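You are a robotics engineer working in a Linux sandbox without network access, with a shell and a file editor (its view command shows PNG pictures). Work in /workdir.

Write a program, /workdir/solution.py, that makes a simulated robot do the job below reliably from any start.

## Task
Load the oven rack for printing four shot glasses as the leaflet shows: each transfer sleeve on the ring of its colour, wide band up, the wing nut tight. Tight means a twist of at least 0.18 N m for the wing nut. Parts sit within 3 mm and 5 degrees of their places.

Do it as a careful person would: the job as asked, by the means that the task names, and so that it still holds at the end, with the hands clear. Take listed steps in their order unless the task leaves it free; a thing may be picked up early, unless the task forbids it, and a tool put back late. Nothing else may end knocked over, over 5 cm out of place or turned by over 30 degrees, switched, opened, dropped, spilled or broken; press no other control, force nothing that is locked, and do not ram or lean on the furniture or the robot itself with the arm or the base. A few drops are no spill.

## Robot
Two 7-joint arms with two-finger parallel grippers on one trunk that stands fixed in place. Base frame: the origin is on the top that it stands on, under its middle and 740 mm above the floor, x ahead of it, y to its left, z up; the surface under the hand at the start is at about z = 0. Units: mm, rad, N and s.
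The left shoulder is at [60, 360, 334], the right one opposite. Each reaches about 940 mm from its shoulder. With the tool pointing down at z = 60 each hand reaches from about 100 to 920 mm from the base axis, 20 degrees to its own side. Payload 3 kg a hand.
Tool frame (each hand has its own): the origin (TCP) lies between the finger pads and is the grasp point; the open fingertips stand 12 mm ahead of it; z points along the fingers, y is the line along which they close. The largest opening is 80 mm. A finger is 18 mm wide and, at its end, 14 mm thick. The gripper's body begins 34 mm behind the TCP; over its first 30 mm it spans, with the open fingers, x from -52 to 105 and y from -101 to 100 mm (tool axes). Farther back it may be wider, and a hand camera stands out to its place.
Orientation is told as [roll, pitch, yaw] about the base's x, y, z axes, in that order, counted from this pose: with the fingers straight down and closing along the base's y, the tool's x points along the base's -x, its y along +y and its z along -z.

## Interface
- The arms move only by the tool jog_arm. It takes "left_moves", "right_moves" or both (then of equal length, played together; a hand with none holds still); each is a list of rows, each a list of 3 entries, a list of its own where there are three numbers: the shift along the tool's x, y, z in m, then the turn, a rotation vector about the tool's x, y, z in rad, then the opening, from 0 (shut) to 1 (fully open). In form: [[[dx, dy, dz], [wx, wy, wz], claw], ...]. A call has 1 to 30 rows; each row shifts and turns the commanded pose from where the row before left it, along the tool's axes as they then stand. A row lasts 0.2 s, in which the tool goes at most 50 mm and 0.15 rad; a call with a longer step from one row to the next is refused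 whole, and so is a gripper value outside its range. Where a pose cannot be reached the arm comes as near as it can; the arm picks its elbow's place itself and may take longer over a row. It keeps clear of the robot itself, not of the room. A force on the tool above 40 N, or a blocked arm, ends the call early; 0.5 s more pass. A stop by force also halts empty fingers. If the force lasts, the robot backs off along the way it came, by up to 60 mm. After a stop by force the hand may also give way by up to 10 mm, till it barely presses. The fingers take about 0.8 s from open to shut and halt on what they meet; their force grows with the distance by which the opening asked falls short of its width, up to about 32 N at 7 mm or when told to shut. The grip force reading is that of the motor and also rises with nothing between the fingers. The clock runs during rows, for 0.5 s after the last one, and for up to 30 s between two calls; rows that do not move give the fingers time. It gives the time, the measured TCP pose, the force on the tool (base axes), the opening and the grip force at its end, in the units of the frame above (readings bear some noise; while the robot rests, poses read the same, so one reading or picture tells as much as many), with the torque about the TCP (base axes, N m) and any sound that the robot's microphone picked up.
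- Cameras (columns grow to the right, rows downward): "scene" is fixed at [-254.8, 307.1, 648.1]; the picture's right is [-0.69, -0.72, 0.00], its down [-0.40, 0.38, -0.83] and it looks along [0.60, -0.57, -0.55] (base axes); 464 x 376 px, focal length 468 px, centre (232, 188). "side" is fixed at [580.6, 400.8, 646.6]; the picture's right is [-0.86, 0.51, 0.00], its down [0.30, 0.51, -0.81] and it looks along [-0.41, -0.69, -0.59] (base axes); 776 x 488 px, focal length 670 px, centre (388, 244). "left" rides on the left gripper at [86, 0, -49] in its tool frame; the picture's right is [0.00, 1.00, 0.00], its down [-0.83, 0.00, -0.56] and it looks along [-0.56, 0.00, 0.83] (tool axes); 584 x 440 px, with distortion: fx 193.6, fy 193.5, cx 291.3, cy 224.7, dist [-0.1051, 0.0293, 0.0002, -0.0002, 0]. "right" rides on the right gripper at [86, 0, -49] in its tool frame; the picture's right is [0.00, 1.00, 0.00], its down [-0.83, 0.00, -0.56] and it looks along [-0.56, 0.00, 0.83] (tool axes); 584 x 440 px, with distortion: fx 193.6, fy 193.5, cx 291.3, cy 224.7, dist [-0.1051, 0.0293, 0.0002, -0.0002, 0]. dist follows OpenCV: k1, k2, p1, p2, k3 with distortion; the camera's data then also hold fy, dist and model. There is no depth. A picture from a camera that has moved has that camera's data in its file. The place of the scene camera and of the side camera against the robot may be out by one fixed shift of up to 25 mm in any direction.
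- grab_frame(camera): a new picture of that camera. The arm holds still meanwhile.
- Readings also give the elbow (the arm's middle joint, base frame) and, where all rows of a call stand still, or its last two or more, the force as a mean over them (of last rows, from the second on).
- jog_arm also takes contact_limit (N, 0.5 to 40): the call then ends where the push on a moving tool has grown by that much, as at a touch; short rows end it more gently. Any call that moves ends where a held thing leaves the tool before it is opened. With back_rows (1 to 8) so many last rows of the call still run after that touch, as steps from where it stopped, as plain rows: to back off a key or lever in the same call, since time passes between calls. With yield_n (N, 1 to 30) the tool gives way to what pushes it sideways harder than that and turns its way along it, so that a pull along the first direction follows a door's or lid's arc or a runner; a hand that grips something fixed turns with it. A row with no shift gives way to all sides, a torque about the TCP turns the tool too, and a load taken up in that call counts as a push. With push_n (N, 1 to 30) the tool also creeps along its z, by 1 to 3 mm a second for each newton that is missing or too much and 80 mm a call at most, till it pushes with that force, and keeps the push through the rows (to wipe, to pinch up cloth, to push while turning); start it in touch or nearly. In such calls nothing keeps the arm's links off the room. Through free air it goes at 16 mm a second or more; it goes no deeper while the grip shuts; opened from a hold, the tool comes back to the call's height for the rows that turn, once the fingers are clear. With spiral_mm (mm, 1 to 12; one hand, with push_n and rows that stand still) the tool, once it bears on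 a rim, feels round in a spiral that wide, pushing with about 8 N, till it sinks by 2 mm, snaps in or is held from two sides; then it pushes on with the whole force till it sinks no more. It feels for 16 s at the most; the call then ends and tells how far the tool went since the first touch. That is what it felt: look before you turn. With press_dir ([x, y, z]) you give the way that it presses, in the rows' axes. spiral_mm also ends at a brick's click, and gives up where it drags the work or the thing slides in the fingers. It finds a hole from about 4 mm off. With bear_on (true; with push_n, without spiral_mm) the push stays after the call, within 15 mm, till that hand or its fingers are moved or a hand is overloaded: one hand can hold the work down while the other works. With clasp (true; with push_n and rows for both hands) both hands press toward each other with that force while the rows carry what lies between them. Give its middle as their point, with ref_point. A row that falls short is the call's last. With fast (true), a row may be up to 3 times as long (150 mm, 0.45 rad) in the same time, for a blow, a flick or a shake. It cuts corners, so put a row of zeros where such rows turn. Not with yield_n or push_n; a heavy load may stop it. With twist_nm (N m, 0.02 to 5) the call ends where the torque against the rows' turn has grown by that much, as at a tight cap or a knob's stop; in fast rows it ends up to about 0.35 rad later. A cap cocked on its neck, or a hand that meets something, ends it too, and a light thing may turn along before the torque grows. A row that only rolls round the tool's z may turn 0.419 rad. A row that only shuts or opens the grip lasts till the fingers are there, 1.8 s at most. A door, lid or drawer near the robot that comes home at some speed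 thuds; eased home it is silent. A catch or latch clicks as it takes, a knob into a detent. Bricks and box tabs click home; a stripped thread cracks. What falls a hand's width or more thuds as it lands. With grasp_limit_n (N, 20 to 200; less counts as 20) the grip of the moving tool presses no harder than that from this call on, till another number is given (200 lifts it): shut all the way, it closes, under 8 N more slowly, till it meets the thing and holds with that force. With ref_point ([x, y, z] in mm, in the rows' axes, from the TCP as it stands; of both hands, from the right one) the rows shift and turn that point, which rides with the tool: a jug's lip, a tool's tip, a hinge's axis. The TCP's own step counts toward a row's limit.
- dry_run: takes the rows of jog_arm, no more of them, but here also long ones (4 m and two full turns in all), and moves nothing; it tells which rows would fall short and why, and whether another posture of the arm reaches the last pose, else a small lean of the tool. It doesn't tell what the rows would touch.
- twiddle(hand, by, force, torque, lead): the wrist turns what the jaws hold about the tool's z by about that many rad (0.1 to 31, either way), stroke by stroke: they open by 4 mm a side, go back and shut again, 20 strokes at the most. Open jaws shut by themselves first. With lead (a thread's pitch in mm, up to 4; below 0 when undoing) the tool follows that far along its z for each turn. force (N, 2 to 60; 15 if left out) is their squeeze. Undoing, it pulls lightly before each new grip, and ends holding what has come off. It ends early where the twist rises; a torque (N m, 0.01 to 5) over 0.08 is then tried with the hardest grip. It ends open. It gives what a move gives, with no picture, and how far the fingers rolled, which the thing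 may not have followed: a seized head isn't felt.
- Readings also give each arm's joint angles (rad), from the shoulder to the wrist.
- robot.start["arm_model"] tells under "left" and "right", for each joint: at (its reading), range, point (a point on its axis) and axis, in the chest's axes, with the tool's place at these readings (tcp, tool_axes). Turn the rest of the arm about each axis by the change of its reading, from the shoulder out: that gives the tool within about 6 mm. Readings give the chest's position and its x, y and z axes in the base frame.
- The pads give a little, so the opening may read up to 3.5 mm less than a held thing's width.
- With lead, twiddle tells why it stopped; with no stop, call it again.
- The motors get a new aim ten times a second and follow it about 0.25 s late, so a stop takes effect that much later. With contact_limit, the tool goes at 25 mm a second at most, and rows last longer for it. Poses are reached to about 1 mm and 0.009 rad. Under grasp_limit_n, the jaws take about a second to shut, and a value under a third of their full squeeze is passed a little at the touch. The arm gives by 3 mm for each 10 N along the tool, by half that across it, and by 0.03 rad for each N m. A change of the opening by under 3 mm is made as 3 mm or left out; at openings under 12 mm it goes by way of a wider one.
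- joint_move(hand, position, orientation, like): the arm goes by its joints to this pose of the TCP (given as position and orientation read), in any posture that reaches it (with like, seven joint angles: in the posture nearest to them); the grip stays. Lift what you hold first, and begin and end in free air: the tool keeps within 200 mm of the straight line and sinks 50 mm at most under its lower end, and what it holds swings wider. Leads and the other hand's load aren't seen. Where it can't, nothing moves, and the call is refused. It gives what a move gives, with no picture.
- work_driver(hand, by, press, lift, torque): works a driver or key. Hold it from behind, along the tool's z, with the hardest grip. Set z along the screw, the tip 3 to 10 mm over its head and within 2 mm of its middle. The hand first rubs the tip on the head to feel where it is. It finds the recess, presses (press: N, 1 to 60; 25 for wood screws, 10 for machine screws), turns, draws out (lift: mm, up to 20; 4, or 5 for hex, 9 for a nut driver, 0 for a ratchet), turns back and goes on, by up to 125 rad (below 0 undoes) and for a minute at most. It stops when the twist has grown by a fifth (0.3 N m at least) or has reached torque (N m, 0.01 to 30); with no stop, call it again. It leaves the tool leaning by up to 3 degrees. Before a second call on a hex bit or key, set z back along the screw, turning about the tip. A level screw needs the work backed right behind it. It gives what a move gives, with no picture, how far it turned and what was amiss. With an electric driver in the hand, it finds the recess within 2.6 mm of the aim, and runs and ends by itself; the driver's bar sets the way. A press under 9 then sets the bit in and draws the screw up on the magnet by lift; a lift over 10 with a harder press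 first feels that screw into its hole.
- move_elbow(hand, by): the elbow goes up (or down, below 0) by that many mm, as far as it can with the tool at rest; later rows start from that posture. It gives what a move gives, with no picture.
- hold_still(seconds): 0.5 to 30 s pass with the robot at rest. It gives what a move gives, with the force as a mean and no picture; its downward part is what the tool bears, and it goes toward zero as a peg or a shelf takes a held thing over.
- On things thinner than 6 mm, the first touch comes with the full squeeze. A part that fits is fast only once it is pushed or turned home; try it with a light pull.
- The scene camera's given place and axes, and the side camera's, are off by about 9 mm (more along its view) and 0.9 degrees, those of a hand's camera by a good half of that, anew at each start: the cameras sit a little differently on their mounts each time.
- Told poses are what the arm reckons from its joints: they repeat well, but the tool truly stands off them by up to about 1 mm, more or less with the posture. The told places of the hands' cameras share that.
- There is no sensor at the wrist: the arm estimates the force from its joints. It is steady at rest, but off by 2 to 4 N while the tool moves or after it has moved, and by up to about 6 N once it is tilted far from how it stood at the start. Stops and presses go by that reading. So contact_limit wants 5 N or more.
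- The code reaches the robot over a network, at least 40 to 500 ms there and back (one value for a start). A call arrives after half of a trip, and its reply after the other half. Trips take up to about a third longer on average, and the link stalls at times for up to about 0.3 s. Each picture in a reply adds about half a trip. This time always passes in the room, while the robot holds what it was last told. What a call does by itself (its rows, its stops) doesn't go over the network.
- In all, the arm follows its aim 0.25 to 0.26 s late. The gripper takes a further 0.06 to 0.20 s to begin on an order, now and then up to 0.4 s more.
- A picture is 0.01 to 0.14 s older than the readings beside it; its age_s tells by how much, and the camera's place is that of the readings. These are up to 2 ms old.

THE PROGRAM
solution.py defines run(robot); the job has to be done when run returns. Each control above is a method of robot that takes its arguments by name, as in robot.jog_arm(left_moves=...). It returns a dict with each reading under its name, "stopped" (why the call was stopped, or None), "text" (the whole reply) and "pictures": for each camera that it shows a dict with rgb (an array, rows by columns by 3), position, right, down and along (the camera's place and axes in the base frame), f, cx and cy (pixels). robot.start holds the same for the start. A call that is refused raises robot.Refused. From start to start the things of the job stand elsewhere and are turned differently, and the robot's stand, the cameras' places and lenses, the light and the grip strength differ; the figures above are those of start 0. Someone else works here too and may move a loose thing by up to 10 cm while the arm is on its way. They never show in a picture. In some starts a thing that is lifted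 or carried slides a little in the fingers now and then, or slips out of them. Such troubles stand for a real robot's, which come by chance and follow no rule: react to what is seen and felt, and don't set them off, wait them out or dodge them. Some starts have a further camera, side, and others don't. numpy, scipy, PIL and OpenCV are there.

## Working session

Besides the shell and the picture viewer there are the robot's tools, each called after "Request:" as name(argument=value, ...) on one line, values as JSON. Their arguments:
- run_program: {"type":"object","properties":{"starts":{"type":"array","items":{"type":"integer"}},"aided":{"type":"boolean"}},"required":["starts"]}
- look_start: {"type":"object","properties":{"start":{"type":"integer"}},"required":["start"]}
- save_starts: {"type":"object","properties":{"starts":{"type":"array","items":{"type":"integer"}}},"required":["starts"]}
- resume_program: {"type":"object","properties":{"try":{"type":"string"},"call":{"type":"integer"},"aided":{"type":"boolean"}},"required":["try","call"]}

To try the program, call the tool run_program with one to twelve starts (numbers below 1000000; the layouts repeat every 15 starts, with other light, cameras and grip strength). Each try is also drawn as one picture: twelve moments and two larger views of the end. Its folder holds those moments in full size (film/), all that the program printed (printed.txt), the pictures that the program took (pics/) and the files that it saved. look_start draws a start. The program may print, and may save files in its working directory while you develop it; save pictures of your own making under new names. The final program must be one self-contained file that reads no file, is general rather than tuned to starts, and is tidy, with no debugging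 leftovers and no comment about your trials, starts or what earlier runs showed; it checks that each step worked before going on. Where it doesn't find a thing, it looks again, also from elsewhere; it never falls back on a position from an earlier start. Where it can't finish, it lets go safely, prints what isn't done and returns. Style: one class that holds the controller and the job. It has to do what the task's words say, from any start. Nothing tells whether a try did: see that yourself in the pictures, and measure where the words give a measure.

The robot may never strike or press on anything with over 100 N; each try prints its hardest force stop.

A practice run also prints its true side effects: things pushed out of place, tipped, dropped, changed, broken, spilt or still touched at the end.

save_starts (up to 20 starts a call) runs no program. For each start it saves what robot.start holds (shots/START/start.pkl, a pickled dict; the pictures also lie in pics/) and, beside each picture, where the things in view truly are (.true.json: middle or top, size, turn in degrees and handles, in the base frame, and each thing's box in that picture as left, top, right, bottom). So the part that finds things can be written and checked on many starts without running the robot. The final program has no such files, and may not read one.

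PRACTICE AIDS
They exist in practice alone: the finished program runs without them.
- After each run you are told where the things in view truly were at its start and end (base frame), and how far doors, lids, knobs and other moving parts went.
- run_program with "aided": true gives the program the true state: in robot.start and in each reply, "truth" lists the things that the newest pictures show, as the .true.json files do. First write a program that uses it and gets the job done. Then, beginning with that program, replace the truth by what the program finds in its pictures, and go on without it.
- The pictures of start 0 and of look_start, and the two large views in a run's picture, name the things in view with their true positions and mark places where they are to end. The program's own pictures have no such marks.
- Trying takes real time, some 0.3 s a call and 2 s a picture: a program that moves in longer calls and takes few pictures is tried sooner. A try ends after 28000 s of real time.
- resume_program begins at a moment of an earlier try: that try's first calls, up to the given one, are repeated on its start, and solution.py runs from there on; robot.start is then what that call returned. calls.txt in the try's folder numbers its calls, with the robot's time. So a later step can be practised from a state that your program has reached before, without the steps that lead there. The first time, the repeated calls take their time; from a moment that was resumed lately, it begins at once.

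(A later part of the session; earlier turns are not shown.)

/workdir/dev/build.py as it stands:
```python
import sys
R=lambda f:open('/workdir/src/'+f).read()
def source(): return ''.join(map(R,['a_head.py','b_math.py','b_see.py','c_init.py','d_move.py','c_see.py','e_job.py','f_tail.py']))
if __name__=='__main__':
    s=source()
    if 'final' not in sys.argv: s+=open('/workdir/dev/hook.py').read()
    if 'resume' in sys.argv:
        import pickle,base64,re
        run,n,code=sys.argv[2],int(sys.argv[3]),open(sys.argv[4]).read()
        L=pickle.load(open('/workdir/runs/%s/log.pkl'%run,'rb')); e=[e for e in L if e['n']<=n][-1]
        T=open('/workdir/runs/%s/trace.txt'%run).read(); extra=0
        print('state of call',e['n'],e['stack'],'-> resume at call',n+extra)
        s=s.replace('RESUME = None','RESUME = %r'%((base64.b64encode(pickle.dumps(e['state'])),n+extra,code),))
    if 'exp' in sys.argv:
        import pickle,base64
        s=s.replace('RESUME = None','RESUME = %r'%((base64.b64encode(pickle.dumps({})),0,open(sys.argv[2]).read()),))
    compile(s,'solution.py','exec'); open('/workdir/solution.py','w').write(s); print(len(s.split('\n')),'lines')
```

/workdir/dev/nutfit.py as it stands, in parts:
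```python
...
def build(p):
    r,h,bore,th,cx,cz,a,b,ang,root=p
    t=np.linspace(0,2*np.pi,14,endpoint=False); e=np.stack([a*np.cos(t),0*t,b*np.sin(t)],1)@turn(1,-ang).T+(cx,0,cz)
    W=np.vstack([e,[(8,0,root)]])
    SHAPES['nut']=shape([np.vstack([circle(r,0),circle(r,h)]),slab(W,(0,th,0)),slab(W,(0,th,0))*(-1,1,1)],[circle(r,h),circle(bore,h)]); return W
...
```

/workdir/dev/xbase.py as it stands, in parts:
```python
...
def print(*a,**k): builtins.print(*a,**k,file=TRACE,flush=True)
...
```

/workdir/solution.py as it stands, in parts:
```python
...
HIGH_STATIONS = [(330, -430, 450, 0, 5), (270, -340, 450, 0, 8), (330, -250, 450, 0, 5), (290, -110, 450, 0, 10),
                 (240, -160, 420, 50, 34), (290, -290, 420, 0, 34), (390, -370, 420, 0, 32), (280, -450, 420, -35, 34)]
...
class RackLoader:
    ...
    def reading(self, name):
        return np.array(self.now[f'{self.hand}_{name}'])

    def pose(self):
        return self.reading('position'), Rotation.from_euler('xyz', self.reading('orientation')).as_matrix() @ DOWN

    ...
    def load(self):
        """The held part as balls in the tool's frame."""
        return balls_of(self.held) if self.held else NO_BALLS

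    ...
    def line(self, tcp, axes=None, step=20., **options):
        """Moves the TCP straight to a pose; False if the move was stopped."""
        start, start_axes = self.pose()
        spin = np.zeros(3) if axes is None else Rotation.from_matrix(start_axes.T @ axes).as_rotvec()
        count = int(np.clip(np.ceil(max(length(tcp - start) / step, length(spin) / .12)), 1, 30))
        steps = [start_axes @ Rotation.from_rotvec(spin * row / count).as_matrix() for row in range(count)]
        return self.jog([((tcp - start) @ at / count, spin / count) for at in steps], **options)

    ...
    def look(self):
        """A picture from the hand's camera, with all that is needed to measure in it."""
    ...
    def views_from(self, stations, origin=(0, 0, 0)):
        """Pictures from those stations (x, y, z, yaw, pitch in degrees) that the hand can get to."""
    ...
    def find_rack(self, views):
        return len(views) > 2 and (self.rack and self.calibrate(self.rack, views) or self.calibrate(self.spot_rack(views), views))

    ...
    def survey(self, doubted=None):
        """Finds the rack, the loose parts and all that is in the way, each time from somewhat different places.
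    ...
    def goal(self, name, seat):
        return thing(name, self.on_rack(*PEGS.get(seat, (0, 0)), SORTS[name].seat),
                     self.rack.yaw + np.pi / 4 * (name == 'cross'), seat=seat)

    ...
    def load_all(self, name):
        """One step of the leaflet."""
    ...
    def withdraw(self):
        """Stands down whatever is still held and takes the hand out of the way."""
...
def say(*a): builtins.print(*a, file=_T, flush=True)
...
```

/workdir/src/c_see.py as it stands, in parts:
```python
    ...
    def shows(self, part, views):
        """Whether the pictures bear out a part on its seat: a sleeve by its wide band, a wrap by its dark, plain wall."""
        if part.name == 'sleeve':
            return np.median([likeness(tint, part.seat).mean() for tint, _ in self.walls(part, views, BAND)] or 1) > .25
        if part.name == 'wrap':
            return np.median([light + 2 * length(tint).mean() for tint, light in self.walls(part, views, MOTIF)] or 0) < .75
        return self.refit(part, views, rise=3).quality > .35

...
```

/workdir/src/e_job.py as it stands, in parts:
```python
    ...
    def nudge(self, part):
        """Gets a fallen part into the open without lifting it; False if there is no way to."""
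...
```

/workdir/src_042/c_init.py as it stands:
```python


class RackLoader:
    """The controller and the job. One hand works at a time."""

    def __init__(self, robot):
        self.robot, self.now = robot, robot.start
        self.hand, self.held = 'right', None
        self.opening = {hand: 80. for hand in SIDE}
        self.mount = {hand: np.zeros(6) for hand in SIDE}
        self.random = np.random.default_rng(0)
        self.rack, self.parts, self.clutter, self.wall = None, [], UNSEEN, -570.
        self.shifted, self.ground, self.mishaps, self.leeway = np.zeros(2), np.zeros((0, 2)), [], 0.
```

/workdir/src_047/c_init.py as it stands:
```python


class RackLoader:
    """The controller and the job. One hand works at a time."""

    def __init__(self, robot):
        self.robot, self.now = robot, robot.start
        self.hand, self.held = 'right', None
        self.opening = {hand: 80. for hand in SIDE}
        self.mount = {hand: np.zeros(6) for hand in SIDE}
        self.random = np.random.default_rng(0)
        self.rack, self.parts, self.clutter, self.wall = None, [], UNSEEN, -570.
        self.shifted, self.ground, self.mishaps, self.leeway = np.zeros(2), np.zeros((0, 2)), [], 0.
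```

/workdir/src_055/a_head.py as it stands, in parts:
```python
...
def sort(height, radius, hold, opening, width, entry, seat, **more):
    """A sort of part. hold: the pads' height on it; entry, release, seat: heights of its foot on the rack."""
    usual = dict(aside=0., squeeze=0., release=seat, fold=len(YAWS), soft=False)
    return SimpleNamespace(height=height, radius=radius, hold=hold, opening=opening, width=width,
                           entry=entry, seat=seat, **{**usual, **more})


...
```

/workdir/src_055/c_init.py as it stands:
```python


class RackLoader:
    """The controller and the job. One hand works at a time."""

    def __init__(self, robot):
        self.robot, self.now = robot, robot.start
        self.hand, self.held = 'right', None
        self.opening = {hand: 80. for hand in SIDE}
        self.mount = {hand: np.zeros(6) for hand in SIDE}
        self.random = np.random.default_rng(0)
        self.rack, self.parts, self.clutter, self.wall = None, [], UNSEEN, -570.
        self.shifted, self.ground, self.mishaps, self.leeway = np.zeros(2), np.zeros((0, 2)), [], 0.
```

Request:
run_program(starts=[81,82,83,84,85,86,87,88,89,90], aided=true)

```text
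start 81: the program crashed; ended at 2188 s after 1248 calls; force stops 0; side effects: none; picture: runs/059_start81/film.png
truly, at the start (base frame, mm): oven rack middle [237.0, -397.0, 59.0], turned -85.0 degrees; white shot glass middle [224.0, -534.0, 40.0], turned -97.0 degrees; sunrise transfer sleeve middle [365.0, -624.0, 37.0], turned -108.0 degrees; silicone wrap middle [176.0, -252.0, 32.0], turned -97.0 degrees; white shot glass middle [294.0, -531.0, 40.0], turned -83.0 degrees; flower transfer sleeve middle [156.0, -561.0, 37.0], turned -49.0 degrees; silicone wrap middle [234.0, -159.0, 32.0], turned -95.0 degrees; white shot glass middle [403.0, -406.0, 40.0], turned -85.0 degrees; mountain transfer sleeve middle [450.0, -617.0, 37.0], turned -38.0 degrees; silicone wrap middle [266.0, -240.0, 32.0], turned -107.0 degrees; white shot glass middle [394.0, -498.0, 40.0], turned -88.0 degrees; wave transfer sleeve middle [260.0, -609.0, 37.0], turned -50.0 degrees; silicone wrap middle [305.0, -165.0, 32.0], turned -90.0 degrees; hold-down cross middle [414.0, -226.0, 8.0], turned -96.0 degrees; wing nut middle [445.0, -345.0, 11.0], turned -17.0 degrees; shipping label middle [412.0, -65.0, 75.0], turned -90.0 degrees
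truly, at the end (base frame, mm): oven rack middle [277.0, -396.0, 59.0], turned -85.0 degrees; white shot glass middle [316.0, -349.0, 48.0], turned -101.0 degrees; sunrise transfer sleeve middle [231.0, -356.0, 45.0], turned -113.0 degrees; silicone wrap middle [317.0, -350.0, 40.0], turned -149.0 degrees; white shot glass middle [237.0, -442.0, 48.0], turned -146.0 degrees; flower transfer sleeve middle [238.0, -442.0, 45.0], turned 141.0 degrees; silicone wrap middle [324.0, -436.0, 40.0], turned -74.0 degrees; white shot glass middle [323.0, -435.0, 48.0], turned -2.0 degrees; mountain transfer sleeve middle [324.0, -436.0, 45.0], turned -81.0 degrees; silicone wrap middle [238.0, -443.0, 40.0], turned -174.0 degrees; white shot glass middle [231.0, -357.0, 48.0], turned -90.0 degrees; wave transfer sleeve middle [317.0, -349.0, 45.0], turned -89.0 degrees; silicone wrap middle [231.0, -355.0, 40.0], turned -58.0 degrees; hold-down cross middle [416.0, -100.0, 84.0], turned -55.0 degrees; wing nut middle [445.0, -345.0, 11.0], turned -17.0 degrees
truly, parts that move: brown carton back bottom flap turns from 90 (shut) to 0 (open) degrees: 0 at the start, 0 to 0 on the way, 0 at the end
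Stopped: a cross is not to be seen. Not done: the cross, the wing nut, tightening it.
Traceback (most recent call last):
  File "solution.py", line 1748, in run
    pickle.dump(rec.log, open('log.pkl', 'wb')); pickle.dump({a: b for a, b in vars(x).items() if a not in ('robot', 'now')}, open('state.pkl', 'wb'))
    ~~~~~~~~~~~^^^^^^^^^^^^^^^^^^^^^^^^^^^^^^^^
_pickle.PicklingError: Can't pickle <function travel at 0x7f1692f95120>: import of module '<run_path>' failed

start 82: the program crashed; ended at 999 s after 475 calls; force stops 0; side effects: none; picture: runs/059_start82/film.png
truly, at the start (base frame, mm): oven rack middle [255.0, -291.0, 59.0], turned -81.0 degrees; white shot glass middle [211.0, -423.0, 40.0], turned -88.0 degrees; sunrise transfer sleeve middle [434.0, -406.0, 37.0], turned -114.0 degrees; silicone wrap middle [104.0, -204.0, 32.0], turned -76.0 degrees; white shot glass middle [290.0, -426.0, 40.0], turned -90.0 degrees; flower transfer sleeve middle [181.0, -501.0, 37.0], turned -49.0 degrees; silicone wrap middle [118.0, -63.0, 32.0], turned -85.0 degrees; white shot glass middle [441.0, -341.0, 40.0], turned -79.0 degrees; mountain transfer sleeve middle [371.0, -494.0, 37.0], turned -80.0 degrees; silicone wrap middle [346.0, -138.0, 32.0], turned -78.0 degrees; white shot glass middle [509.0, -333.0, 40.0], turned -90.0 degrees; wave transfer sleeve middle [265.0, -536.0, 37.0], turned -31.0 degrees; silicone wrap middle [250.0, -89.0, 32.0], turned -108.0 degrees; hold-down cross middle [461.0, -130.0, 8.0], turned -85.0 degrees; wing nut middle [424.0, -261.0, 11.0], turned -49.0 degrees; shipping label middle [412.0, 35.0, 75.0], turned -90.0 degrees
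truly, at the end (base frame, mm): oven rack middle [272.0, -292.0, 59.0], turned -81.0 degrees; white shot glass middle [321.0, -328.0, 48.0], turned -20.0 degrees; sunrise transfer sleeve middle [434.0, -406.0, 37.0], turned -114.0 degrees; silicone wrap middle [104.0, -204.0, 32.0], turned -76.0 degrees; white shot glass middle [223.0, -256.0, 48.0], turned -66.0 degrees; flower transfer sleeve middle [181.0, -501.0, 37.0], turned -49.0 degrees; silicone wrap middle [118.0, -63.0, 32.0], turned -85.0 degrees; white shot glass middle [406.0, -191.0, 42.0], turned 93.0 degrees; mountain transfer sleeve middle [371.0, -494.0, 37.0], turned -80.0 degrees; silicone wrap middle [346.0, -138.0, 32.0], turned -78.0 degrees; white shot glass middle [235.0, -341.0, 48.0], turned 84.0 degrees; wave transfer sleeve middle [265.0, -536.0, 37.0], turned -31.0 degrees; silicone wrap middle [250.0, -89.0, 32.0], turned -108.0 degrees; hold-down cross middle [461.0, -130.0, 8.0], turned -85.0 degrees; wing nut middle [425.0, -261.0, 11.0], turned -45.0 degrees
Stopped: a glass is not to be seen. Not done: the glasses, the sleeves, the wraps, the cross, the wing nut, tightening it.
Traceback (most recent call last):
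  File "solution.py", line 1748, in run
    pickle.dump(rec.log, open('log.pkl', 'wb')); pickle.dump({a: b for a, b in vars(x).items() if a not in ('robot', 'now')}, open('state.pkl', 'wb'))
    ~~~~~~~~~~~^^^^^^^^^^^^^^^^^^^^^^^^^^^^^^^^
_pickle.PicklingError: Can't pickle <function travel at 0x7f9f37599120>: import of module '<run_path>' failed

start 83: the program crashed; ended at 1037 s after 688 calls; force stops 0; side effects: none; picture: runs/059_start83/film.png
truly, at the start (base frame, mm): oven rack middle [238.0, -386.0, 59.0], turned -93.0 degrees; white shot glass middle [198.0, -528.0, 40.0], turned -104.0 degrees; sunrise transfer sleeve middle [295.0, -527.0, 37.0], turned -104.0 degrees; silicone wrap middle [226.0, -246.0, 32.0], turned -90.0 degrees; white shot glass middle [395.0, -438.0, 40.0], turned -116.0 degrees; flower transfer sleeve middle [134.0, -516.0, 37.0], turned -87.0 degrees; silicone wrap middle [157.0, -185.0, 32.0], turned -89.0 degrees; white shot glass middle [475.0, -437.0, 40.0], turned -97.0 degrees; mountain transfer sleeve middle [501.0, -580.0, 37.0], turned -60.0 degrees; silicone wrap middle [306.0, -248.0, 32.0], turned -88.0 degrees; white shot glass middle [421.0, -504.0, 40.0], turned -109.0 degrees; wave transfer sleeve middle [330.0, -629.0, 37.0], turned -44.0 degrees; silicone wrap middle [259.0, -149.0, 32.0], turned -111.0 degrees; hold-down cross middle [437.0, -218.0, 8.0], turned -89.0 degrees; wing nut middle [412.0, -336.0, 11.0], turned -12.0 degrees; shipping label middle [412.0, -65.0, 75.0], turned -90.0 degrees
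truly, at the end (base frame, mm): oven rack middle [274.0, -370.0, 59.0], turned -93.0 degrees; white shot glass middle [319.0, -329.0, 48.0], turned -109.0 degrees; sunrise transfer sleeve middle [233.0, -326.0, 45.0], turned -54.0 degrees; silicone wrap middle [319.0, -327.0, 40.0], turned -114.0 degrees; white shot glass middle [229.0, -411.0, 48.0], turned 144.0 degrees; flower transfer sleeve middle [228.0, -411.0, 45.0], turned -99.0 degrees; silicone wrap middle [316.0, -413.0, 40.0], turned -125.0 degrees; white shot glass middle [315.0, -414.0, 48.0], turned 50.0 degrees; mountain transfer sleeve middle [315.0, -414.0, 45.0], turned -95.0 degrees; silicone wrap middle [228.0, -411.0, 40.0], turned -122.0 degrees; white shot glass middle [233.0, -325.0, 48.0], turned -40.0 degrees; wave transfer sleeve middle [319.0, -328.0, 45.0], turned -136.0 degrees; silicone wrap middle [234.0, -325.0, 40.0], turned 48.0 degrees; hold-down cross middle [274.0, -369.0, 96.0], turned 87.0 degrees; wing nut middle [436.0, -323.0, 8.0], turned -94.0 degrees
Stopped: practice ends. Not done: the wing nut, tightening it.
Traceback (most recent call last):
  File "solution.py", line 1748, in run
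    pickle.dump(rec.log, open('log.pkl', 'wb')); pickle.dump({a: b for a, b in vars(x).items() if a not in ('robot', 'now')}, open('state.pkl', 'wb'))
    ~~~~~~~~~~~^^^^^^^^^^^^^^^^^^^^^^^^^^^^^^^^
_pickle.PicklingError: Can't pickle <function travel at 0x7f95ca869120>: import of module '<run_path>' failed

start 84: the program crashed; ended at 1515 s after 742 calls; force stops 0; side effects: none; picture: runs/059_start84/film.png
truly, at the start (base frame, mm): oven rack middle [247.0, -384.0, 59.0], turned -92.0 degrees; white shot glass middle [227.0, -507.0, 40.0], turned -86.0 degrees; sunrise transfer sleeve middle [362.0, -554.0, 37.0], turned -94.0 degrees; silicone wrap middle [226.0, -247.0, 32.0], turned -96.0 degrees; white shot glass middle [299.0, -519.0, 40.0], turned -87.0 degrees; flower transfer sleeve middle [182.0, -594.0, 37.0], turned -54.0 degrees; silicone wrap middle [222.0, -173.0, 32.0], turned -90.0 degrees; white shot glass middle [404.0, -435.0, 40.0], turned -102.0 degrees; mountain transfer sleeve middle [407.0, -626.0, 37.0], turned -72.0 degrees; silicone wrap middle [302.0, -238.0, 32.0], turned -92.0 degrees; white shot glass middle [429.0, -518.0, 40.0], turned -113.0 degrees; wave transfer sleeve middle [265.0, -606.0, 37.0], turned -48.0 degrees; silicone wrap middle [311.0, -141.0, 32.0], turned -87.0 degrees; hold-down cross middle [413.0, -201.0, 8.0], turned -87.0 degrees; wing nut middle [377.0, -328.0, 11.0], turned -32.0 degrees; shipping label middle [412.0, -65.0, 75.0], turned -90.0 degrees
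truly, at the end (base frame, mm): oven rack middle [262.0, -367.0, 59.0], turned -91.0 degrees; white shot glass middle [305.0, -411.0, 48.0], turned -142.0 degrees; sunrise transfer sleeve middle [306.0, -325.0, 45.0], turned -4.0 degrees; silicone wrap middle [226.0, -247.0, 32.0], turned -96.0 degrees; white shot glass middle [306.0, -324.0, 48.0], turned -117.0 degrees; flower transfer sleeve middle [219.0, -410.0, 45.0], turned -147.0 degrees; silicone wrap middle [222.0, -173.0, 32.0], turned -90.0 degrees; white shot glass middle [218.0, -410.0, 48.0], turned 136.0 degrees; mountain transfer sleeve middle [305.0, -410.0, 45.0], turned -169.0 degrees; silicone wrap middle [302.0, -238.0, 32.0], turned -92.0 degrees; white shot glass middle [219.0, -324.0, 48.0], turned -133.0 degrees; wave transfer sleeve middle [348.0, -645.0, 21.0], turned -110.0 degrees; silicone wrap middle [311.0, -141.0, 32.0], turned -87.0 degrees; hold-down cross middle [413.0, -201.0, 8.0], turned -87.0 degrees; wing nut middle [377.0, -328.0, 11.0], turned -32.0 degrees
Stopped: a sleeve is not to be seen. Not done: the sleeves, the wraps, the cross, the wing nut, tightening it.
Traceback (most recent call last):
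  File "solution.py", line 1748, in run
    pickle.dump(rec.log, open('log.pkl', 'wb')); pickle.dump({a: b for a, b in vars(x).items() if a not in ('robot', 'now')}, open('state.pkl', 'wb'))
    ~~~~~~~~~~~^^^^^^^^^^^^^^^^^^^^^^^^^^^^^^^^
_pickle.PicklingError: Can't pickle <function travel at 0x7f6219e69120>: import of module '<run_path>' failed

start 85: the program crashed; ended at 1476 s after 782 calls; force stops 0; side effects: none; picture: runs/059_start85/film.png
truly, at the start (base frame, mm): oven rack middle [257.0, -394.0, 59.0], turned -92.0 degrees; white shot glass middle [206.0, -523.0, 40.0], turned -79.0 degrees; sunrise transfer sleeve middle [365.0, -625.0, 37.0], turned -85.0 degrees; silicone wrap middle [221.0, -237.0, 32.0], turned -89.0 degrees; white shot glass middle [291.0, -518.0, 40.0], turned -91.0 degrees; flower transfer sleeve middle [149.0, -621.0, 37.0], turned -77.0 degrees; silicone wrap middle [134.0, -159.0, 32.0], turned -119.0 degrees; white shot glass middle [419.0, -455.0, 40.0], turned -86.0 degrees; mountain transfer sleeve middle [454.0, -584.0, 37.0], turned -35.0 degrees; silicone wrap middle [291.0, -247.0, 32.0], turned -89.0 degrees; white shot glass middle [431.0, -514.0, 40.0], turned -92.0 degrees; wave transfer sleeve middle [278.0, -574.0, 37.0], turned -2.0 degrees; silicone wrap middle [306.0, -158.0, 32.0], turned -79.0 degrees; hold-down cross middle [429.0, -227.0, 8.0], turned -93.0 degrees; wing nut middle [468.0, -380.0, 11.0], turned -31.0 degrees; leaflet middle [658.0, 175.0, 139.0], turned -90.0 degrees
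truly, at the end (base frame, mm): oven rack middle [282.0, -383.0, 59.0], turned -92.0 degrees; white shot glass middle [327.0, -342.0, 48.0], turned -96.0 degrees; sunrise transfer sleeve middle [241.0, -338.0, 45.0], turned -81.0 degrees; silicone wrap middle [329.0, -342.0, 40.0], turned -125.0 degrees; white shot glass middle [237.0, -423.0, 48.0], turned 176.0 degrees; flower transfer sleeve middle [237.0, -424.0, 45.0], turned 168.0 degrees; silicone wrap middle [237.0, -425.0, 40.0], turned 133.0 degrees; white shot glass middle [240.0, -338.0, 48.0], turned -104.0 degrees; mountain transfer sleeve middle [323.0, -428.0, 45.0], turned -60.0 degrees; silicone wrap middle [322.0, -428.0, 40.0], turned -160.0 degrees; white shot glass middle [323.0, -427.0, 48.0], turned 96.0 degrees; wave transfer sleeve middle [328.0, -342.0, 45.0], turned 25.0 degrees; silicone wrap middle [240.0, -337.0, 40.0], turned -157.0 degrees; hold-down cross middle [283.0, -383.0, 96.0], turned 178.0 degrees; wing nut middle [468.0, -380.0, 11.0], turned -31.0 degrees
Stopped: practice ends. Not done: the wing nut, tightening it.
Traceback (most recent call last):
  File "solution.py", line 1748, in run
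    pickle.dump(rec.log, open('log.pkl', 'wb')); pickle.dump({a: b for a, b in vars(x).items() if a not in ('robot', 'now')}, open('state.pkl', 'wb'))
    ~~~~~~~~~~~^^^^^^^^^^^^^^^^^^^^^^^^^^^^^^^^
_pickle.PicklingError: Can't pickle <function travel at 0x7f1c3e991120>: import of module '<run_path>' failed

start 86: the program crashed; ended at 1173 s after 477 calls; force stops 0; side effects: none; picture: runs/059_start86/film.png
truly, at the start (base frame, mm): oven rack middle [293.0, -384.0, 59.0], turned -89.0 degrees; sunrise transfer sleeve middle [366.0, -599.0, 37.0], turned -89.0 degrees; silicone wrap middle [150.0, -267.0, 32.0], turned -106.0 degrees; white shot glass middle [248.0, -513.0, 40.0], turned -80.0 degrees; silicone wrap middle [234.0, -191.0, 32.0], turned -78.0 degrees; white shot glass middle [341.0, -525.0, 40.0], turned -89.0 degrees; mountain transfer sleeve middle [443.0, -622.0, 37.0], turned -67.0 degrees; silicone wrap middle [305.0, -248.0, 32.0], turned -90.0 degrees; white shot glass middle [430.0, -510.0, 40.0], turned -112.0 degrees; wave transfer sleeve middle [291.0, -603.0, 37.0], turned -37.0 degrees; silicone wrap middle [322.0, -174.0, 32.0], turned -85.0 degrees; hold-down cross middle [424.0, -225.0, 8.0], turned -87.0 degrees; wing nut middle [443.0, -449.0, 11.0], turned -36.0 degrees; leaflet middle [585.0, -441.0, 139.0], turned -90.0 degrees; shipping label middle [412.0, -65.0, 75.0], turned -90.0 degrees; label feeder middle [438.0, -65.0, 38.0], turned -90.0 degrees
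truly, at the end (base frame, mm): oven rack middle [293.0, -384.0, 59.0], turned -89.0 degrees; white shot glass middle [336.0, -339.0, 48.0], turned -77.0 degrees; sunrise transfer sleeve middle [366.0, -599.0, 37.0], turned -89.0 degrees; silicone wrap middle [150.0, -267.0, 32.0], turned -106.0 degrees; white shot glass middle [250.0, -427.0, 48.0], turned -116.0 degrees; flower transfer sleeve middle [100.0, -583.0, 37.0], turned -84.0 degrees; silicone wrap middle [234.0, -191.0, 32.0], turned -78.0 degrees; white shot glass middle [250.0, -341.0, 48.0], turned -66.0 degrees; mountain transfer sleeve middle [443.0, -622.0, 37.0], turned -67.0 degrees; silicone wrap middle [305.0, -248.0, 32.0], turned -90.0 degrees; white shot glass middle [470.0, -339.0, 19.0], turned -159.0 degrees; wave transfer sleeve middle [291.0, -603.0, 37.0], turned -37.0 degrees; silicone wrap middle [322.0, -174.0, 32.0], turned -85.0 degrees; hold-down cross middle [424.0, -225.0, 8.0], turned -87.0 degrees; wing nut middle [443.0, -448.0, 11.0], turned -40.0 degrees
Stopped: a glass would not go on the rack. Not done: the glasses, the sleeves, the wraps, the cross, the wing nut, tightening it.
Traceback (most recent call last):
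  File "solution.py", line 1748, in run
    pickle.dump(rec.log, open('log.pkl', 'wb')); pickle.dump({a: b for a, b in vars(x).items() if a not in ('robot', 'now')}, open('state.pkl', 'wb'))
    ~~~~~~~~~~~^^^^^^^^^^^^^^^^^^^^^^^^^^^^^^^^
_pickle.PicklingError: Can't pickle <function travel at 0x7ff8e1391120>: import of module '<run_path>' failed

start 87: the program crashed; ended at 920 s after 650 calls; force stops 0; side effects: none; picture: runs/059_start87/film.png
truly, at the start (base frame, mm): oven rack middle [259.0, -403.0, 59.0], turned -93.0 degrees; white shot glass middle [229.0, -533.0, 40.0], turned -92.0 degrees; sunrise transfer sleeve middle [364.0, -609.0, 37.0], turned -84.0 degrees; silicone wrap middle [218.0, -250.0, 32.0], turned -88.0 degrees; white shot glass middle [292.0, -534.0, 40.0], turned -89.0 degrees; silicone wrap middle [134.0, -160.0, 32.0], turned -78.0 degrees; white shot glass middle [443.0, -446.0, 40.0], turned -108.0 degrees; mountain transfer sleeve middle [457.0, -539.0, 37.0], turned -23.0 degrees; silicone wrap middle [321.0, -257.0, 32.0], turned -96.0 degrees; white shot glass middle [367.0, -528.0, 40.0], turned -90.0 degrees; wave transfer sleeve middle [288.0, -595.0, 37.0], turned 6.0 degrees; silicone wrap middle [280.0, -151.0, 32.0], turned -72.0 degrees; hold-down cross middle [429.0, -213.0, 8.0], turned -80.0 degrees; wing nut middle [429.0, -312.0, 11.0], turned -17.0 degrees; shipping label middle [412.0, -65.0, 75.0], turned -90.0 degrees; label feeder middle [438.0, -65.0, 38.0], turned -90.0 degrees
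truly, at the end (base frame, mm): oven rack middle [284.0, -390.0, 59.0], turned -93.0 degrees; white shot glass middle [324.0, -436.0, 48.0], turned -58.0 degrees; sunrise transfer sleeve middle [244.0, -343.0, 45.0], turned -174.0 degrees; silicone wrap middle [328.0, -349.0, 40.0], turned -55.0 degrees; white shot glass middle [329.0, -349.0, 48.0], turned -140.0 degrees; flower transfer sleeve middle [237.0, -430.0, 45.0], turned -128.0 degrees; silicone wrap middle [325.0, -436.0, 40.0], turned 27.0 degrees; white shot glass middle [243.0, -344.0, 48.0], turned -127.0 degrees; mountain transfer sleeve middle [324.0, -436.0, 45.0], turned 64.0 degrees; silicone wrap middle [237.0, -431.0, 40.0], turned 166.0 degrees; white shot glass middle [238.0, -430.0, 48.0], turned 177.0 degrees; wave transfer sleeve middle [329.0, -349.0, 45.0], turned -8.0 degrees; silicone wrap middle [244.0, -343.0, 40.0], turned -170.0 degrees; hold-down cross middle [284.0, -390.0, 96.0], turned 177.0 degrees; wing nut middle [429.0, -312.0, 11.0], turned -17.0 degrees
truly, parts that move: brown carton back bottom flap turns from 90 (shut) to 0 (open) degrees: 0 at the start, 0 to 0 on the way, 0 at the end
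Stopped: practice ends. Not done: the wing nut, tightening it.
Traceback (most recent call last):
  File "solution.py", line 1748, in run
    pickle.dump(rec.log, open('log.pkl', 'wb')); pickle.dump({a: b for a, b in vars(x).items() if a not in ('robot', 'now')}, open('state.pkl', 'wb'))
    ~~~~~~~~~~~^^^^^^^^^^^^^^^^^^^^^^^^^^^^^^^^
_pickle.PicklingError: Can't pickle <function travel at 0x7f92bb58d120>: import of module '<run_path>' failed

start 88: the program crashed; ended at 1262 s after 819 calls; force stops 0; side effects: none; picture: runs/059_start88/film.png
truly, at the start (base frame, mm): oven rack middle [269.0, -391.0, 59.0], turned -89.0 degrees; white shot glass middle [229.0, -532.0, 40.0], turned -96.0 degrees; sunrise transfer sleeve middle [362.0, -598.0, 37.0], turned -90.0 degrees; silicone wrap middle [219.0, -258.0, 32.0], turned -92.0 degrees; white shot glass middle [290.0, -526.0, 40.0], turned -90.0 degrees; flower transfer sleeve middle [91.0, -480.0, 37.0], turned -92.0 degrees; silicone wrap middle [161.0, -162.0, 32.0], turned -93.0 degrees; white shot glass middle [439.0, -470.0, 40.0], turned -85.0 degrees; mountain transfer sleeve middle [443.0, -629.0, 37.0], turned -59.0 degrees; silicone wrap middle [298.0, -252.0, 32.0], turned -96.0 degrees; white shot glass middle [420.0, -526.0, 40.0], turned -92.0 degrees; wave transfer sleeve middle [259.0, -604.0, 37.0], turned -54.0 degrees; silicone wrap middle [293.0, -146.0, 32.0], turned -86.0 degrees; hold-down cross middle [419.0, -216.0, 8.0], turned -94.0 degrees; wing nut middle [427.0, -393.0, 11.0], turned 2.0 degrees; shipping label middle [412.0, -65.0, 75.0], turned -90.0 degrees
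truly, at the end (base frame, mm): oven rack middle [282.0, -383.0, 59.0], turned -91.0 degrees; white shot glass middle [325.0, -340.0, 48.0], turned -52.0 degrees; sunrise transfer sleeve middle [240.0, -340.0, 45.0], turned -85.0 degrees; silicone wrap middle [325.0, -428.0, 40.0], turned 69.0 degrees; white shot glass middle [325.0, -426.0, 48.0], turned 30.0 degrees; flower transfer sleeve middle [238.0, -426.0, 45.0], turned -120.0 degrees; silicone wrap middle [325.0, -342.0, 40.0], turned -131.0 degrees; white shot glass middle [239.0, -426.0, 48.0], turned 132.0 degrees; mountain transfer sleeve middle [324.0, -427.0, 45.0], turned -13.0 degrees; silicone wrap middle [237.0, -426.0, 40.0], turned -143.0 degrees; white shot glass middle [240.0, -341.0, 48.0], turned 110.0 degrees; wave transfer sleeve middle [325.0, -341.0, 45.0], turned -68.0 degrees; silicone wrap middle [240.0, -340.0, 40.0], turned 177.0 degrees; hold-down cross middle [282.0, -384.0, 96.0], turned 90.0 degrees; wing nut middle [427.0, -393.0, 11.0], turned 2.0 degrees
truly, parts that move: brown carton back bottom flap turns from 90 (shut) to 0 (open) degrees: 0 at the start, 0 to 0 on the way, 0 at the end
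Stopped: practice ends. Not done: the wing nut, tightening it.
Traceback (most recent call last):
  File "solution.py", line 1748, in run
    pickle.dump(rec.log, open('log.pkl', 'wb')); pickle.dump({a: b for a, b in vars(x).items() if a not in ('robot', 'now')}, open('state.pkl', 'wb'))
    ~~~~~~~~~~~^^^^^^^^^^^^^^^^^^^^^^^^^^^^^^^^
_pickle.PicklingError: Can't pickle <function travel at 0x7fe89ea6d120>: import of module '<run_path>' failed

start 89: the program crashed; ended at 1470 s after 820 calls; force stops 0; side effects: none; picture: runs/059_start89/film.png
truly, at the start (base frame, mm): oven rack middle [255.0, -380.0, 59.0], turned -87.0 degrees; white shot glass middle [161.0, -513.0, 40.0], turned -75.0 degrees; sunrise transfer sleeve middle [366.0, -614.0, 37.0], turned -85.0 degrees; silicone wrap middle [223.0, -245.0, 32.0], turned -91.0 degrees; white shot glass middle [280.0, -516.0, 40.0], turned -86.0 degrees; flower transfer sleeve middle [162.0, -581.0, 37.0], turned -53.0 degrees; silicone wrap middle [200.0, -149.0, 32.0], turned -107.0 degrees; white shot glass middle [358.0, -534.0, 40.0], turned -93.0 degrees; mountain transfer sleeve middle [434.0, -626.0, 37.0], turned -46.0 degrees; silicone wrap middle [305.0, -245.0, 32.0], turned -92.0 degrees; white shot glass middle [446.0, -501.0, 40.0], turned -55.0 degrees; wave transfer sleeve middle [247.0, -594.0, 37.0], turned -63.0 degrees; silicone wrap middle [303.0, -154.0, 32.0], turned -86.0 degrees; hold-down cross middle [419.0, -244.0, 8.0], turned -92.0 degrees; wing nut middle [420.0, -429.0, 11.0], turned -5.0 degrees; shipping label middle [412.0, -65.0, 75.0], turned -90.0 degrees
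truly, at the end (base frame, mm): 
Stopped: practice ends. Not done: the wing nut, tightening it.
Traceback (most recent call last):
  File "solution.py", line 1748, in run
    pickle.dump(rec.log, open('log.pkl', 'wb')); pickle.dump({a: b for a, b in vars(x).items() if a not in ('robot', 'now')}, open('state.pkl', 'wb'))
    ~~~~~~~~~~~^^^^^^^^^^^^^^^^^^^^^^^^^^^^^^^^
_pickle.PicklingError: Can't pickle <function travel at 0x7fc708e6d120>: import of module '<run_path>' failed

start 90: the program crashed; ended at 1198 s after 607 calls; force stops 0; side effects: none; picture: runs/059_start90/film.png
truly, at the start (base frame, mm): oven rack middle [234.0, -286.0, 59.0], turned -90.0 degrees; white shot glass middle [179.0, -428.0, 40.0], turned -70.0 degrees; sunrise transfer sleeve middle [370.0, -455.0, 37.0], turned -89.0 degrees; silicone wrap middle [223.0, -147.0, 32.0], turned -76.0 degrees; white shot glass middle [292.0, -414.0, 40.0], turned -76.0 degrees; flower transfer sleeve middle [160.0, -494.0, 37.0], turned -84.0 degrees; silicone wrap middle [106.0, -93.0, 32.0], turned -85.0 degrees; white shot glass middle [446.0, -367.0, 40.0], turned -96.0 degrees; mountain transfer sleeve middle [464.0, -524.0, 37.0], turned -86.0 degrees; silicone wrap middle [299.0, -148.0, 32.0], turned -80.0 degrees; white shot glass middle [371.0, -392.0, 40.0], turned -81.0 degrees; wave transfer sleeve middle [302.0, -522.0, 37.0], turned -15.0 degrees; silicone wrap middle [275.0, -54.0, 32.0], turned -96.0 degrees; hold-down cross middle [456.0, -108.0, 8.0], turned -102.0 degrees; wing nut middle [369.0, -242.0, 11.0], turned -18.0 degrees; shipping label middle [412.0, 35.0, 75.0], turned -90.0 degrees
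truly, at the end (base frame, mm): oven rack middle [255.0, -265.0, 59.0], turned -90.0 degrees; white shot glass middle [298.0, -307.0, 48.0], turned -47.0 degrees; sunrise transfer sleeve middle [212.0, -222.0, 45.0], turned -94.0 degrees; silicone wrap middle [223.0, -147.0, 32.0], turned -76.0 degrees; white shot glass middle [299.0, -221.0, 48.0], turned 110.0 degrees; flower transfer sleeve middle [212.0, -307.0, 45.0], turned -128.0 degrees; silicone wrap middle [106.0, -93.0, 32.0], turned -85.0 degrees; white shot glass middle [211.0, -307.0, 48.0], turned 136.0 degrees; mountain transfer sleeve middle [298.0, -308.0, 45.0], turned -132.0 degrees; silicone wrap middle [299.0, -148.0, 32.0], turned -80.0 degrees; white shot glass middle [212.0, -222.0, 48.0], turned -73.0 degrees; wave transfer sleeve middle [486.0, -558.0, 21.0], turned -107.0 degrees; silicone wrap middle [275.0, -54.0, 32.0], turned -96.0 degrees; hold-down cross middle [456.0, -108.0, 8.0], turned -102.0 degrees; wing nut middle [369.0, -242.0, 11.0], turned -18.0 degrees
Stopped: a sleeve would not go on the rack. Not done: the sleeves, the wraps, the cross, the wing nut, tightening it.
Traceback (most recent call last):
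  File "solution.py", line 1748, in run
    pickle.dump(rec.log, open('log.pkl', 'wb')); pickle.dump({a: b for a, b in vars(x).items() if a not in ('robot', 'now')}, open('state.pkl', 'wb'))
    ~~~~~~~~~~~^^^^^^^^^^^^^^^^^^^^^^^^^^^^^^^^
_pickle.PicklingError: Can't pickle <function travel at 0x7fecf2e71120>: import of module '<run_path>' failed
```

```bash
cd /workdir; sed -i "s/if a not in ('robot', 'now')}/if a not in ('robot', 'now') and not callable(b)}/g" dev/hook.py; cat > dev/story.sh <<'E'
grep "STEP\|TRUTH.*tilt [1-9][0-9]\|< spot_fallen\|< relay\|< nudge.*True\|< plan_clearing\|< fetch  = False\|< deliver  = False\|held thing left\|< inspect  = False\|< shows.*False" /workdir/runs/$1/trace.txt | sed 's/{sort.*//; s/^ *//' | cut -c1-${2:-130} | uniq -c | sed 's/^ *//'
E
for s in 84; do echo == $s; bash dev/story.sh 059_start$s | head -60; done; ls -la runs/059_start84/
```

```text
== 84
1 STEP drop glass [ 228.04 -538.57  123.39] tilt 7
1 < deliver  = False
1 TRUTH white shot glass [223.0, -611.0, 19.0] yaw 6.0 tilt 90 [-6.0, 44.0]
1 TRUTH wave transfer sleeve [349.0, -646.0, 21.0] yaw -109.0 tilt 90 [-7.0, 49.0]
1 < spot_fallen [17] glass = [<glass [ 218.72 -569.1    19.  ] y-84 tilt90.0>] (124s)
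1 < spot_fallen [19] sleeve = [<sleeve:blue [ 313.62 -634.71   20.5 ] y-19 tilt90.0>] (114s)
1 < relay  = None
1 < plan_clearing  = [<sleeve:pink [ 180.63 -594.04    0.  ] y-0 q0.95> <sleeve [ 415. -415.    0.] y-0> 
1 < relay  = [<glass [ 195. -580.   19.] y0 tilt90.0> 
1 TRUTH white shot glass [227.0, -648.0, 166.0] yaw 6.0 tilt 90 [140.0, 192.0]
1 TRUTH white shot glass [316.0, -579.0, 165.0] yaw 91.0 tilt 90 [139.0, 190.0]
1 TRUTH white shot glass [235.0, -574.0, 19.0] yaw 90.0 tilt 90 [-8.0, 46.0]
1 < relay  = [<glass [ 200.36 -515.     19.  ] y330 tilt90.0> 
1 TRUTH white shot glass [277.0, -580.0, 166.0] yaw 89.0 tilt 90 [139.0, 193.0]
1 TRUTH white shot glass [271.0, -555.0, 165.0] yaw 59.0 tilt 90 [138.0, 192.0]
1 TRUTH white shot glass [236.0, -533.0, 19.0] yaw 60.0 tilt 90 [-7.0, 45.0]
1 < relay  = [<glass [ 160. -595.    0.] y-67> 
1 TRUTH white shot glass [204.0, -517.0, 165.0] yaw 59.0 tilt 89 [138.0, 192.0]
1 STEP loaded glass
1 STEP drop sleeve [ 428.41 -513.07  124.47] tilt 1
1 < deliver  = False
1 TRUTH sunrise transfer sleeve [388.0, -472.0, 21.0] yaw -132.0 tilt 90 [-8.0, 49.0]
1 < spot_fallen [18] sleeve = [<sleeve:blue [ 415.11 -496.38   22.42] y138 tilt90.8>] (106s)
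1 < relay  = [<sleeve [ 198.  -580.    20.5] y0 tilt90.0> 
1 TRUTH sunrise transfer sleeve [386.0, -472.0, 164.0] yaw -132.0 tilt 90 [135.0, 193.0]
1 TRUTH sunrise transfer sleeve [315.0, -580.0, 164.0] yaw 91.0 tilt 90 [135.0, 193.0]
1 TRUTH sunrise transfer sleeve [235.0, -581.0, 21.0] yaw 90.0 tilt 90 [-8.0, 49.0]
1 TRUTH sunrise transfer sleeve [276.0, -579.0, 166.0] yaw 91.0 tilt 89 [136.0, 195.0]
1 < shows <sleeve:blue [ 305.7  -324.06    8.62] y-151 @blue> [11] = False
1 < spot_fallen [15] sleeve = [] (110s)
1 < spot_fallen [16] sleeve = [] (84s)
1 < spot_fallen [15] sleeve = [] (62s)
1 < spot_fallen [16] sleeve = [] (43s)
1 < spot_fallen [16] sleeve = [] (42s)
1 < spot_fallen [20] sleeve = [] (42s)
1 < spot_fallen [16] sleeve = [] (23s)
1 < spot_fallen [16] sleeve = [] (21s)
total 1668
drwxr-xr-x   4 agent agent   4096 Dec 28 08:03 .
drwxr-xr-x 260 agent agent  12288 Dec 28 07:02 ..
-rw-r--r--   1 agent agent  16467 Jan  1  1970 calls.txt
drwxr-xr-x   2 agent agent   4096 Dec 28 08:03 film
-rw-r--r--   1 agent agent 527147 Jan  1  1970 film.png
-rw-r--r--   1 agent agent 771515 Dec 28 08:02 log.pkl
drwxr-xr-x   2 agent agent  20480 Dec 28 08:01 pics
-rw-r--r--   1 agent agent    712 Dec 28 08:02 printed.txt
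-rw-r--r--   1 agent agent  96946 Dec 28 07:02 solution.py
-rw-r--r--   1 agent agent 232750 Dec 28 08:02 trace.txt
```

```bash
cd /workdir && for s in 82 86 90 81; do echo == $s; bash dev/story.sh 059_start$s 120 | grep -v "TRUTH.*1[0-9][0-9].0\] yaw" | tail -22; done; grep "< find_wall" runs/059_start84/trace.txt | tr -d '\n'
```

```text
== 82
1 STEP drop glass [ 424.97 -305.39  137.05] tilt 12
1 < deliver  = False
1 TRUTH white shot glass [407.0, -189.0, 42.0] yaw 95.0 tilt 171 [-2.0, 86.0]
1 < spot_fallen [16] glass = [] (112s)
1 < spot_fallen [16] glass = [] (114s)
1 < fetch  = False (12s)
1 < spot_fallen [16] glass = [] (102s)
1 < fetch  = False (11s)
1 TRUTH white shot glass [406.0, -191.0, 42.0] yaw 93.0 tilt 172 [-1.0, 85.0]
1 < deliver  = False (6s)
1 < fetch  = False (11s)
1 < fetch  = False (12s)
1 < spot_fallen [15] glass = [] (80s)
== 86
1 < plan_clearing  = None (19s)
1 < spot_fallen [18] glass = [<glass [ 484.23 -376.44   19.  ] y111 tilt90.0>] (56s)
1 < relay  = None
1 < plan_clearing  = None (11s)
1 < relay  = None
1 < plan_clearing  = None (13s)
1 < relay  = None
1 < plan_clearing  = None (23s)
1 < spot_fallen [18] glass = [<glass [ 484.26 -376.39   19.  ] y111 tilt90.0>] (36s)
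1 < relay  = None
1 < plan_clearing  = None (5s)
1 < relay  = None
1 < plan_clearing  = None (9s)
1 < relay  = None
1 < plan_clearing  = None (13s)
1 < spot_fallen [18] glass = [<glass [ 484.36 -376.22   19.  ] y111 tilt90.0>] (46s)
1 < relay  = None
1 < plan_clearing  = None (14s)
1 < relay  = None
1 < plan_clearing  = None (13s)
1 < relay  = None
1 < plan_clearing  = None (12s)
== 90
1 < plan_clearing  = None (24s)
1 < relay  = None
1 < plan_clearing  = None (21s)
1 < relay  = None
1 < plan_clearing  = None (15s)
1 < relay  = None
1 < plan_clearing  = None (13s)
1 < relay  = None
1 < plan_clearing  = None (11s)
1 < spot_fallen [15] sleeve = [<sleeve:blue [ 450.48 -548.25   20.5 ] y-17 tilt90.0>] (27s)
1 < relay  = None
1 < plan_clearing  = None (11s)
1 < relay  = None
1 < plan_clearing  = None (12s)
1 < relay  = None
1 < plan_clearing  = None (15s)
1 < relay  = None (3s)
1 < plan_clearing  = None (12s)
1 < relay  = None (3s)
1 < plan_clearing  = None (16s)
1 < relay  = None
1 < plan_clearing  = None (18s)
== 81
1 < fetch  = False (8s)
1 < deliver  = False (30s)
1 < relay  = None (173s)
1 STEP loaded sleeve
1 STEP drop wrap [ 301.67 -133.27  134.91] tilt 6
1 < deliver  = False
1 TRUTH silicone wrap [213.0, -212.0, 26.0] yaw 68.0 tilt 90 [-10.0, 62.0]
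1 < spot_fallen [16] wrap = [] (91s)
1 TRUTH silicone wrap [232.0, -172.0, 26.0] yaw 66.0 tilt 90 [-10.0, 62.0]
1 < spot_fallen [20] wrap = [<wrap [ 260.91 -184.53   26.  ] y156 tilt90.0>] (77s)
1 < relay  = [<wrap [ 323. -580.   26.] y0 tilt90.0> 
1 #792 jog_a r t1368 [234.0, -172.0, 32.3] [0, 15, -22] F [1.3, -0.5, -0.8] Tz 0.08 w 35.8 0.7  STOP stopped in row 1 (rig
1 #793 jog_a r t1368 [242.4, -176.3, 49.4] [0, 15, -22] F [0.3, 0.5, -1.3] Tz -0.09 w 35.8 0.1  STOP stopped in row 2 (rig
1 < fetch  = False (15s)
1 TRUTH silicone wrap [241.0, -176.0, 25.0] yaw 67.0 tilt 90 [-11.0, 62.0]
1 < spot_fallen [19] wrap = [<wrap [ 270.95 -187.09   26.  ] y158 tilt90.0>] (54s)
1 < relay  = [<wrap [ 353. -535.   26.] y0 tilt90.0> 
1 TRUTH silicone wrap [386.0, -534.0, 25.0] yaw -91.0 tilt 90 [-11.0, 62.0]
1 < relay  = [<wrap [ 385. -535.    0.] y-28> 
1 STEP loaded wrap
1 STEP drop cross [413.44 -99.72 178.64] tilt 25
1 < deliver  = False
 < find_wall [9] = -680.50  < find_wall [15] = -689.50 (3s)  < find_wall [16] = -691.00 (4s)  < find_wall [15] = -691.00  < find_wall [16] = -691.00 (3s)  < find_wall [15] = -691.00  < find_wall [16] = -691.00  < find_wall [16] = -691.00  < find_wall [16] = -691.00  < find_wall [16] = -691.00  < find_wall [16] = -691.00
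```

```bash
cd /workdir && for s in 84 86 90 82; do echo == $s; grep -A1 "STEP drop" runs/059_start$s/trace.txt | cut -c1-90; grep "> deliver\|< deliver" runs/059_start$s/trace.txt | sed 's/{.*//' | grep -B1 "True" | grep -o "<[a-z]*[: ].*@[a-z]*" | sed 's/ \[.*@/@/; s/.*<//' | tr '\n' ' '; echo; done; ls runs | grep -E "start(204|191|195|202)"; bash dev/story.sh 059_start86 150 | head -12;  bash dev/story.sh 059_start90 150 | grep -A12 "drop sleeve"
```

```text
== 84
STEP drop glass [ 228.04 -538.57  123.39] tilt 7
      #120 jog_a r t186 [229.9, -530.3, 198.2] [-7, 30, -37] F [-0.1, 0.7, -0.3] Tz -0.04 
--
STEP drop sleeve [ 428.41 -513.07  124.47] tilt 1
      #356 jog_a r t662 [433.0, -513.3, 193.8] [1, 42, 24] F [-0.7, -0.5, -0.3] Tz 0.0 w 5
glass@orange glass@pink glass@blue glass@green sleeve:pink@pink sleeve:green@green sleeve:blue@blue 
== 86
STEP drop glass [ 430.15 -432.01  112.75] tilt 7
      #37 jog_a r t72 [421.1, -436.4, 185.2] [-10, 43, 132] F [0.0, -2.5, 1.6] Tz 0.48 w 5
glass@orange glass@pink glass@blue 
== 90
STEP drop glass [ 417.92 -319.25  133.96] tilt 7
      #103 jog_a r t161 [411.8, -321.3, 207.6] [0, 28, 29] F [0.3, -1.4, 2.2] Tz 0.17 w 54
--
STEP drop sleeve [ 338.67 -480.81  109.79] tilt 1
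      #332 jog_a r t587 [339.8, -479.3, 178.4] [0, 33, 52] F [-0.3, -0.5, -0.6] Tz 0.16 w 
glass@pink glass@orange glass@green glass@blue sleeve:orange@orange sleeve:green@green sleeve:pink@pink 
== 82
STEP drop glass [ 424.97 -305.39  137.05] tilt 12
      #77 jog_a r t146 [428.3, -317.4, 210.5] [10, 33, 60] F [0.1, -0.4, 2.0] Tz -0.18 w 5
glass@pink glass@orange glass@green 
055_start191
057_start195
057_start202
057_start204
1 STEP drop glass [ 430.15 -432.01  112.75] tilt 7
1 < deliver  = False
1 TRUTH white shot glass [470.0, -339.0, 19.0] yaw -159.0 tilt 90 [-6.0, 44.0]
1 < spot_fallen [17] glass = [<glass [ 484.07 -376.55   19.  ] y111 tilt90.0>] (135s)
1 < fetch  = False (9s)
1 < spot_fallen [18] glass = [<glass [ 484.16 -376.5    19.  ] y111 tilt90.0>] (125s)
1 < relay  = None
1 < plan_clearing  = None (40s)
1 < relay  = None
1 < plan_clearing  = None (43s)
1 < relay  = None
1 < plan_clearing  = None (39s)
1 STEP drop sleeve [ 338.67 -480.81  109.79] tilt 1
1 < deliver  = False
1 #368 joint r t655 [404.5, -480.5, 275.0] [-25, 14, -10] F [-0.9, 0.6, -0.6] Tz 0.26 w 39.4 0.0 q [-1.3, -0.8, 1.1, 2.6, 0.2, 1.1, -0.4]  STOP stopped 
1 < deliver  = False
1 TRUTH wave transfer sleeve [486.0, -558.0, 21.0] yaw -107.0 tilt 90 [-8.0, 49.0]
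1 < relay  = None (348s)
1 < relay  = None (7s)
1 < plan_clearing  = None (23s)
1 < relay  = None
1 < plan_clearing  = None (17s)
1 < relay  = None (5s)
1 < plan_clearing  = None (31s)
1 < relay  = None (6s)
```

```bash
cd /workdir && cat > dev/again.py <<'E'
# builds a solution.py that takes up several tries after a drop; usage: again.py [survey]
import sys,pickle,subprocess,numpy as np
CASES={'059_start84':(356,'057_start204','sleeve','glass:orange,pink,blue,green sleeve:pink,green'),
       '059_start86':(37,'055_start191','glass',''),
       '059_start90':(369,'057_start195','sleeve','glass:orange,pink,blue,green sleeve:orange'),
       '059_start82':(77,'057_start202','glass','glass:pink')}
exec(open('/workdir/dev/cases.txt').read())
table={}
for run,(call,sib,name,seated) in CASES.items():
    t=float(open('/workdir/runs/%s/calls.txt'%run).read().split('\n')[call-1].split()[1])
    g=pickle.load(open('/workdir/runs/%s/state.pkl'%sib,'rb'))['ground'][:14].round().tolist()
    table[t]=(call,g,name,seated); print(run,call,t)
code='''table=%r
call,g,name,seated=table[min(table,key=lambda t:abs(t-x.now['t']))]
rec.n=call; x.ground=np.array(g); x.opening['right']=x.reading('width')
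x.line(np.array([*x.pose()[0][:2],260]))
x.find_rack(x.views_from(HIGH_STATIONS))
for item in seated.split():
    for seat in item.split(':')[1].split(','):
        p=x.goal(item.split(':')[0],seat); p.colour=seat if p.name=='sleeve' else False; x.parts.append(p)
x.shifted=np.zeros(2); x.make_room=lambda:None
x.survey(name)
%s
'''%(table,'x.look()' if 'survey' in sys.argv else 'x.load_all(name); say("STEP loaded"); x.withdraw()')
open('/tmp/again.txt','w').write(code); subprocess.run(['python','/workdir/dev/build.py','exp','/tmp/again.txt'])
E
touch dev/cases.txt; for s in 84:356 86:37 90:369 82:77; do awk -v n=${s#*:} '/< deliver  = True/{if(last!="") printf "%s ", last} /> deliver/{last=$0; sub(/\{.*/,"",last); gsub(/\[[^]]*\]/,"",last); sub(/.*> </,"",last)} $1=="#"n{exit}' runs/059_start${s%:*}/trace.txt; echo; done; sed -n '368,370p' runs/059_start90/calls.txt
```

```text
glass  y-1 @orange>  glass  y-1 @pink>  glass  y-1 @blue>  sleeve  y-0>  glass  y0 tilt90.0>  glass  y330 tilt90.0>  glass  y-67>  glass  y-1 @green>  sleeve  y-1 @pink>  sleeve  y-1 @green>  

glass  y-0 @pink>  glass  y-0 @orange>  glass  y-0 @green>  glass  y120 tilt90.0>  glass  y-0 @blue>  sleeve  y-0 @orange>  sleeve  y-0 @green>  
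glass  y9 @pink>  
368 655.0 s joint_move
369 656.7 s joint_move
370 658.0 s jog_arm
```

```bash
cd /workdir && sed -i "s/(369,'057_start195','sleeve','glass:orange,pink,blue,green sleeve:orange')/(370,'057_start195','sleeve','glass:orange,pink,blue,green sleeve:orange,green')/" dev/again.py && python dev/again.py survey
```

```text
1749 lines
059_start84 356 662.0
059_start86 37 72.2
059_start90 370 658.0
059_start82 77 145.6
```

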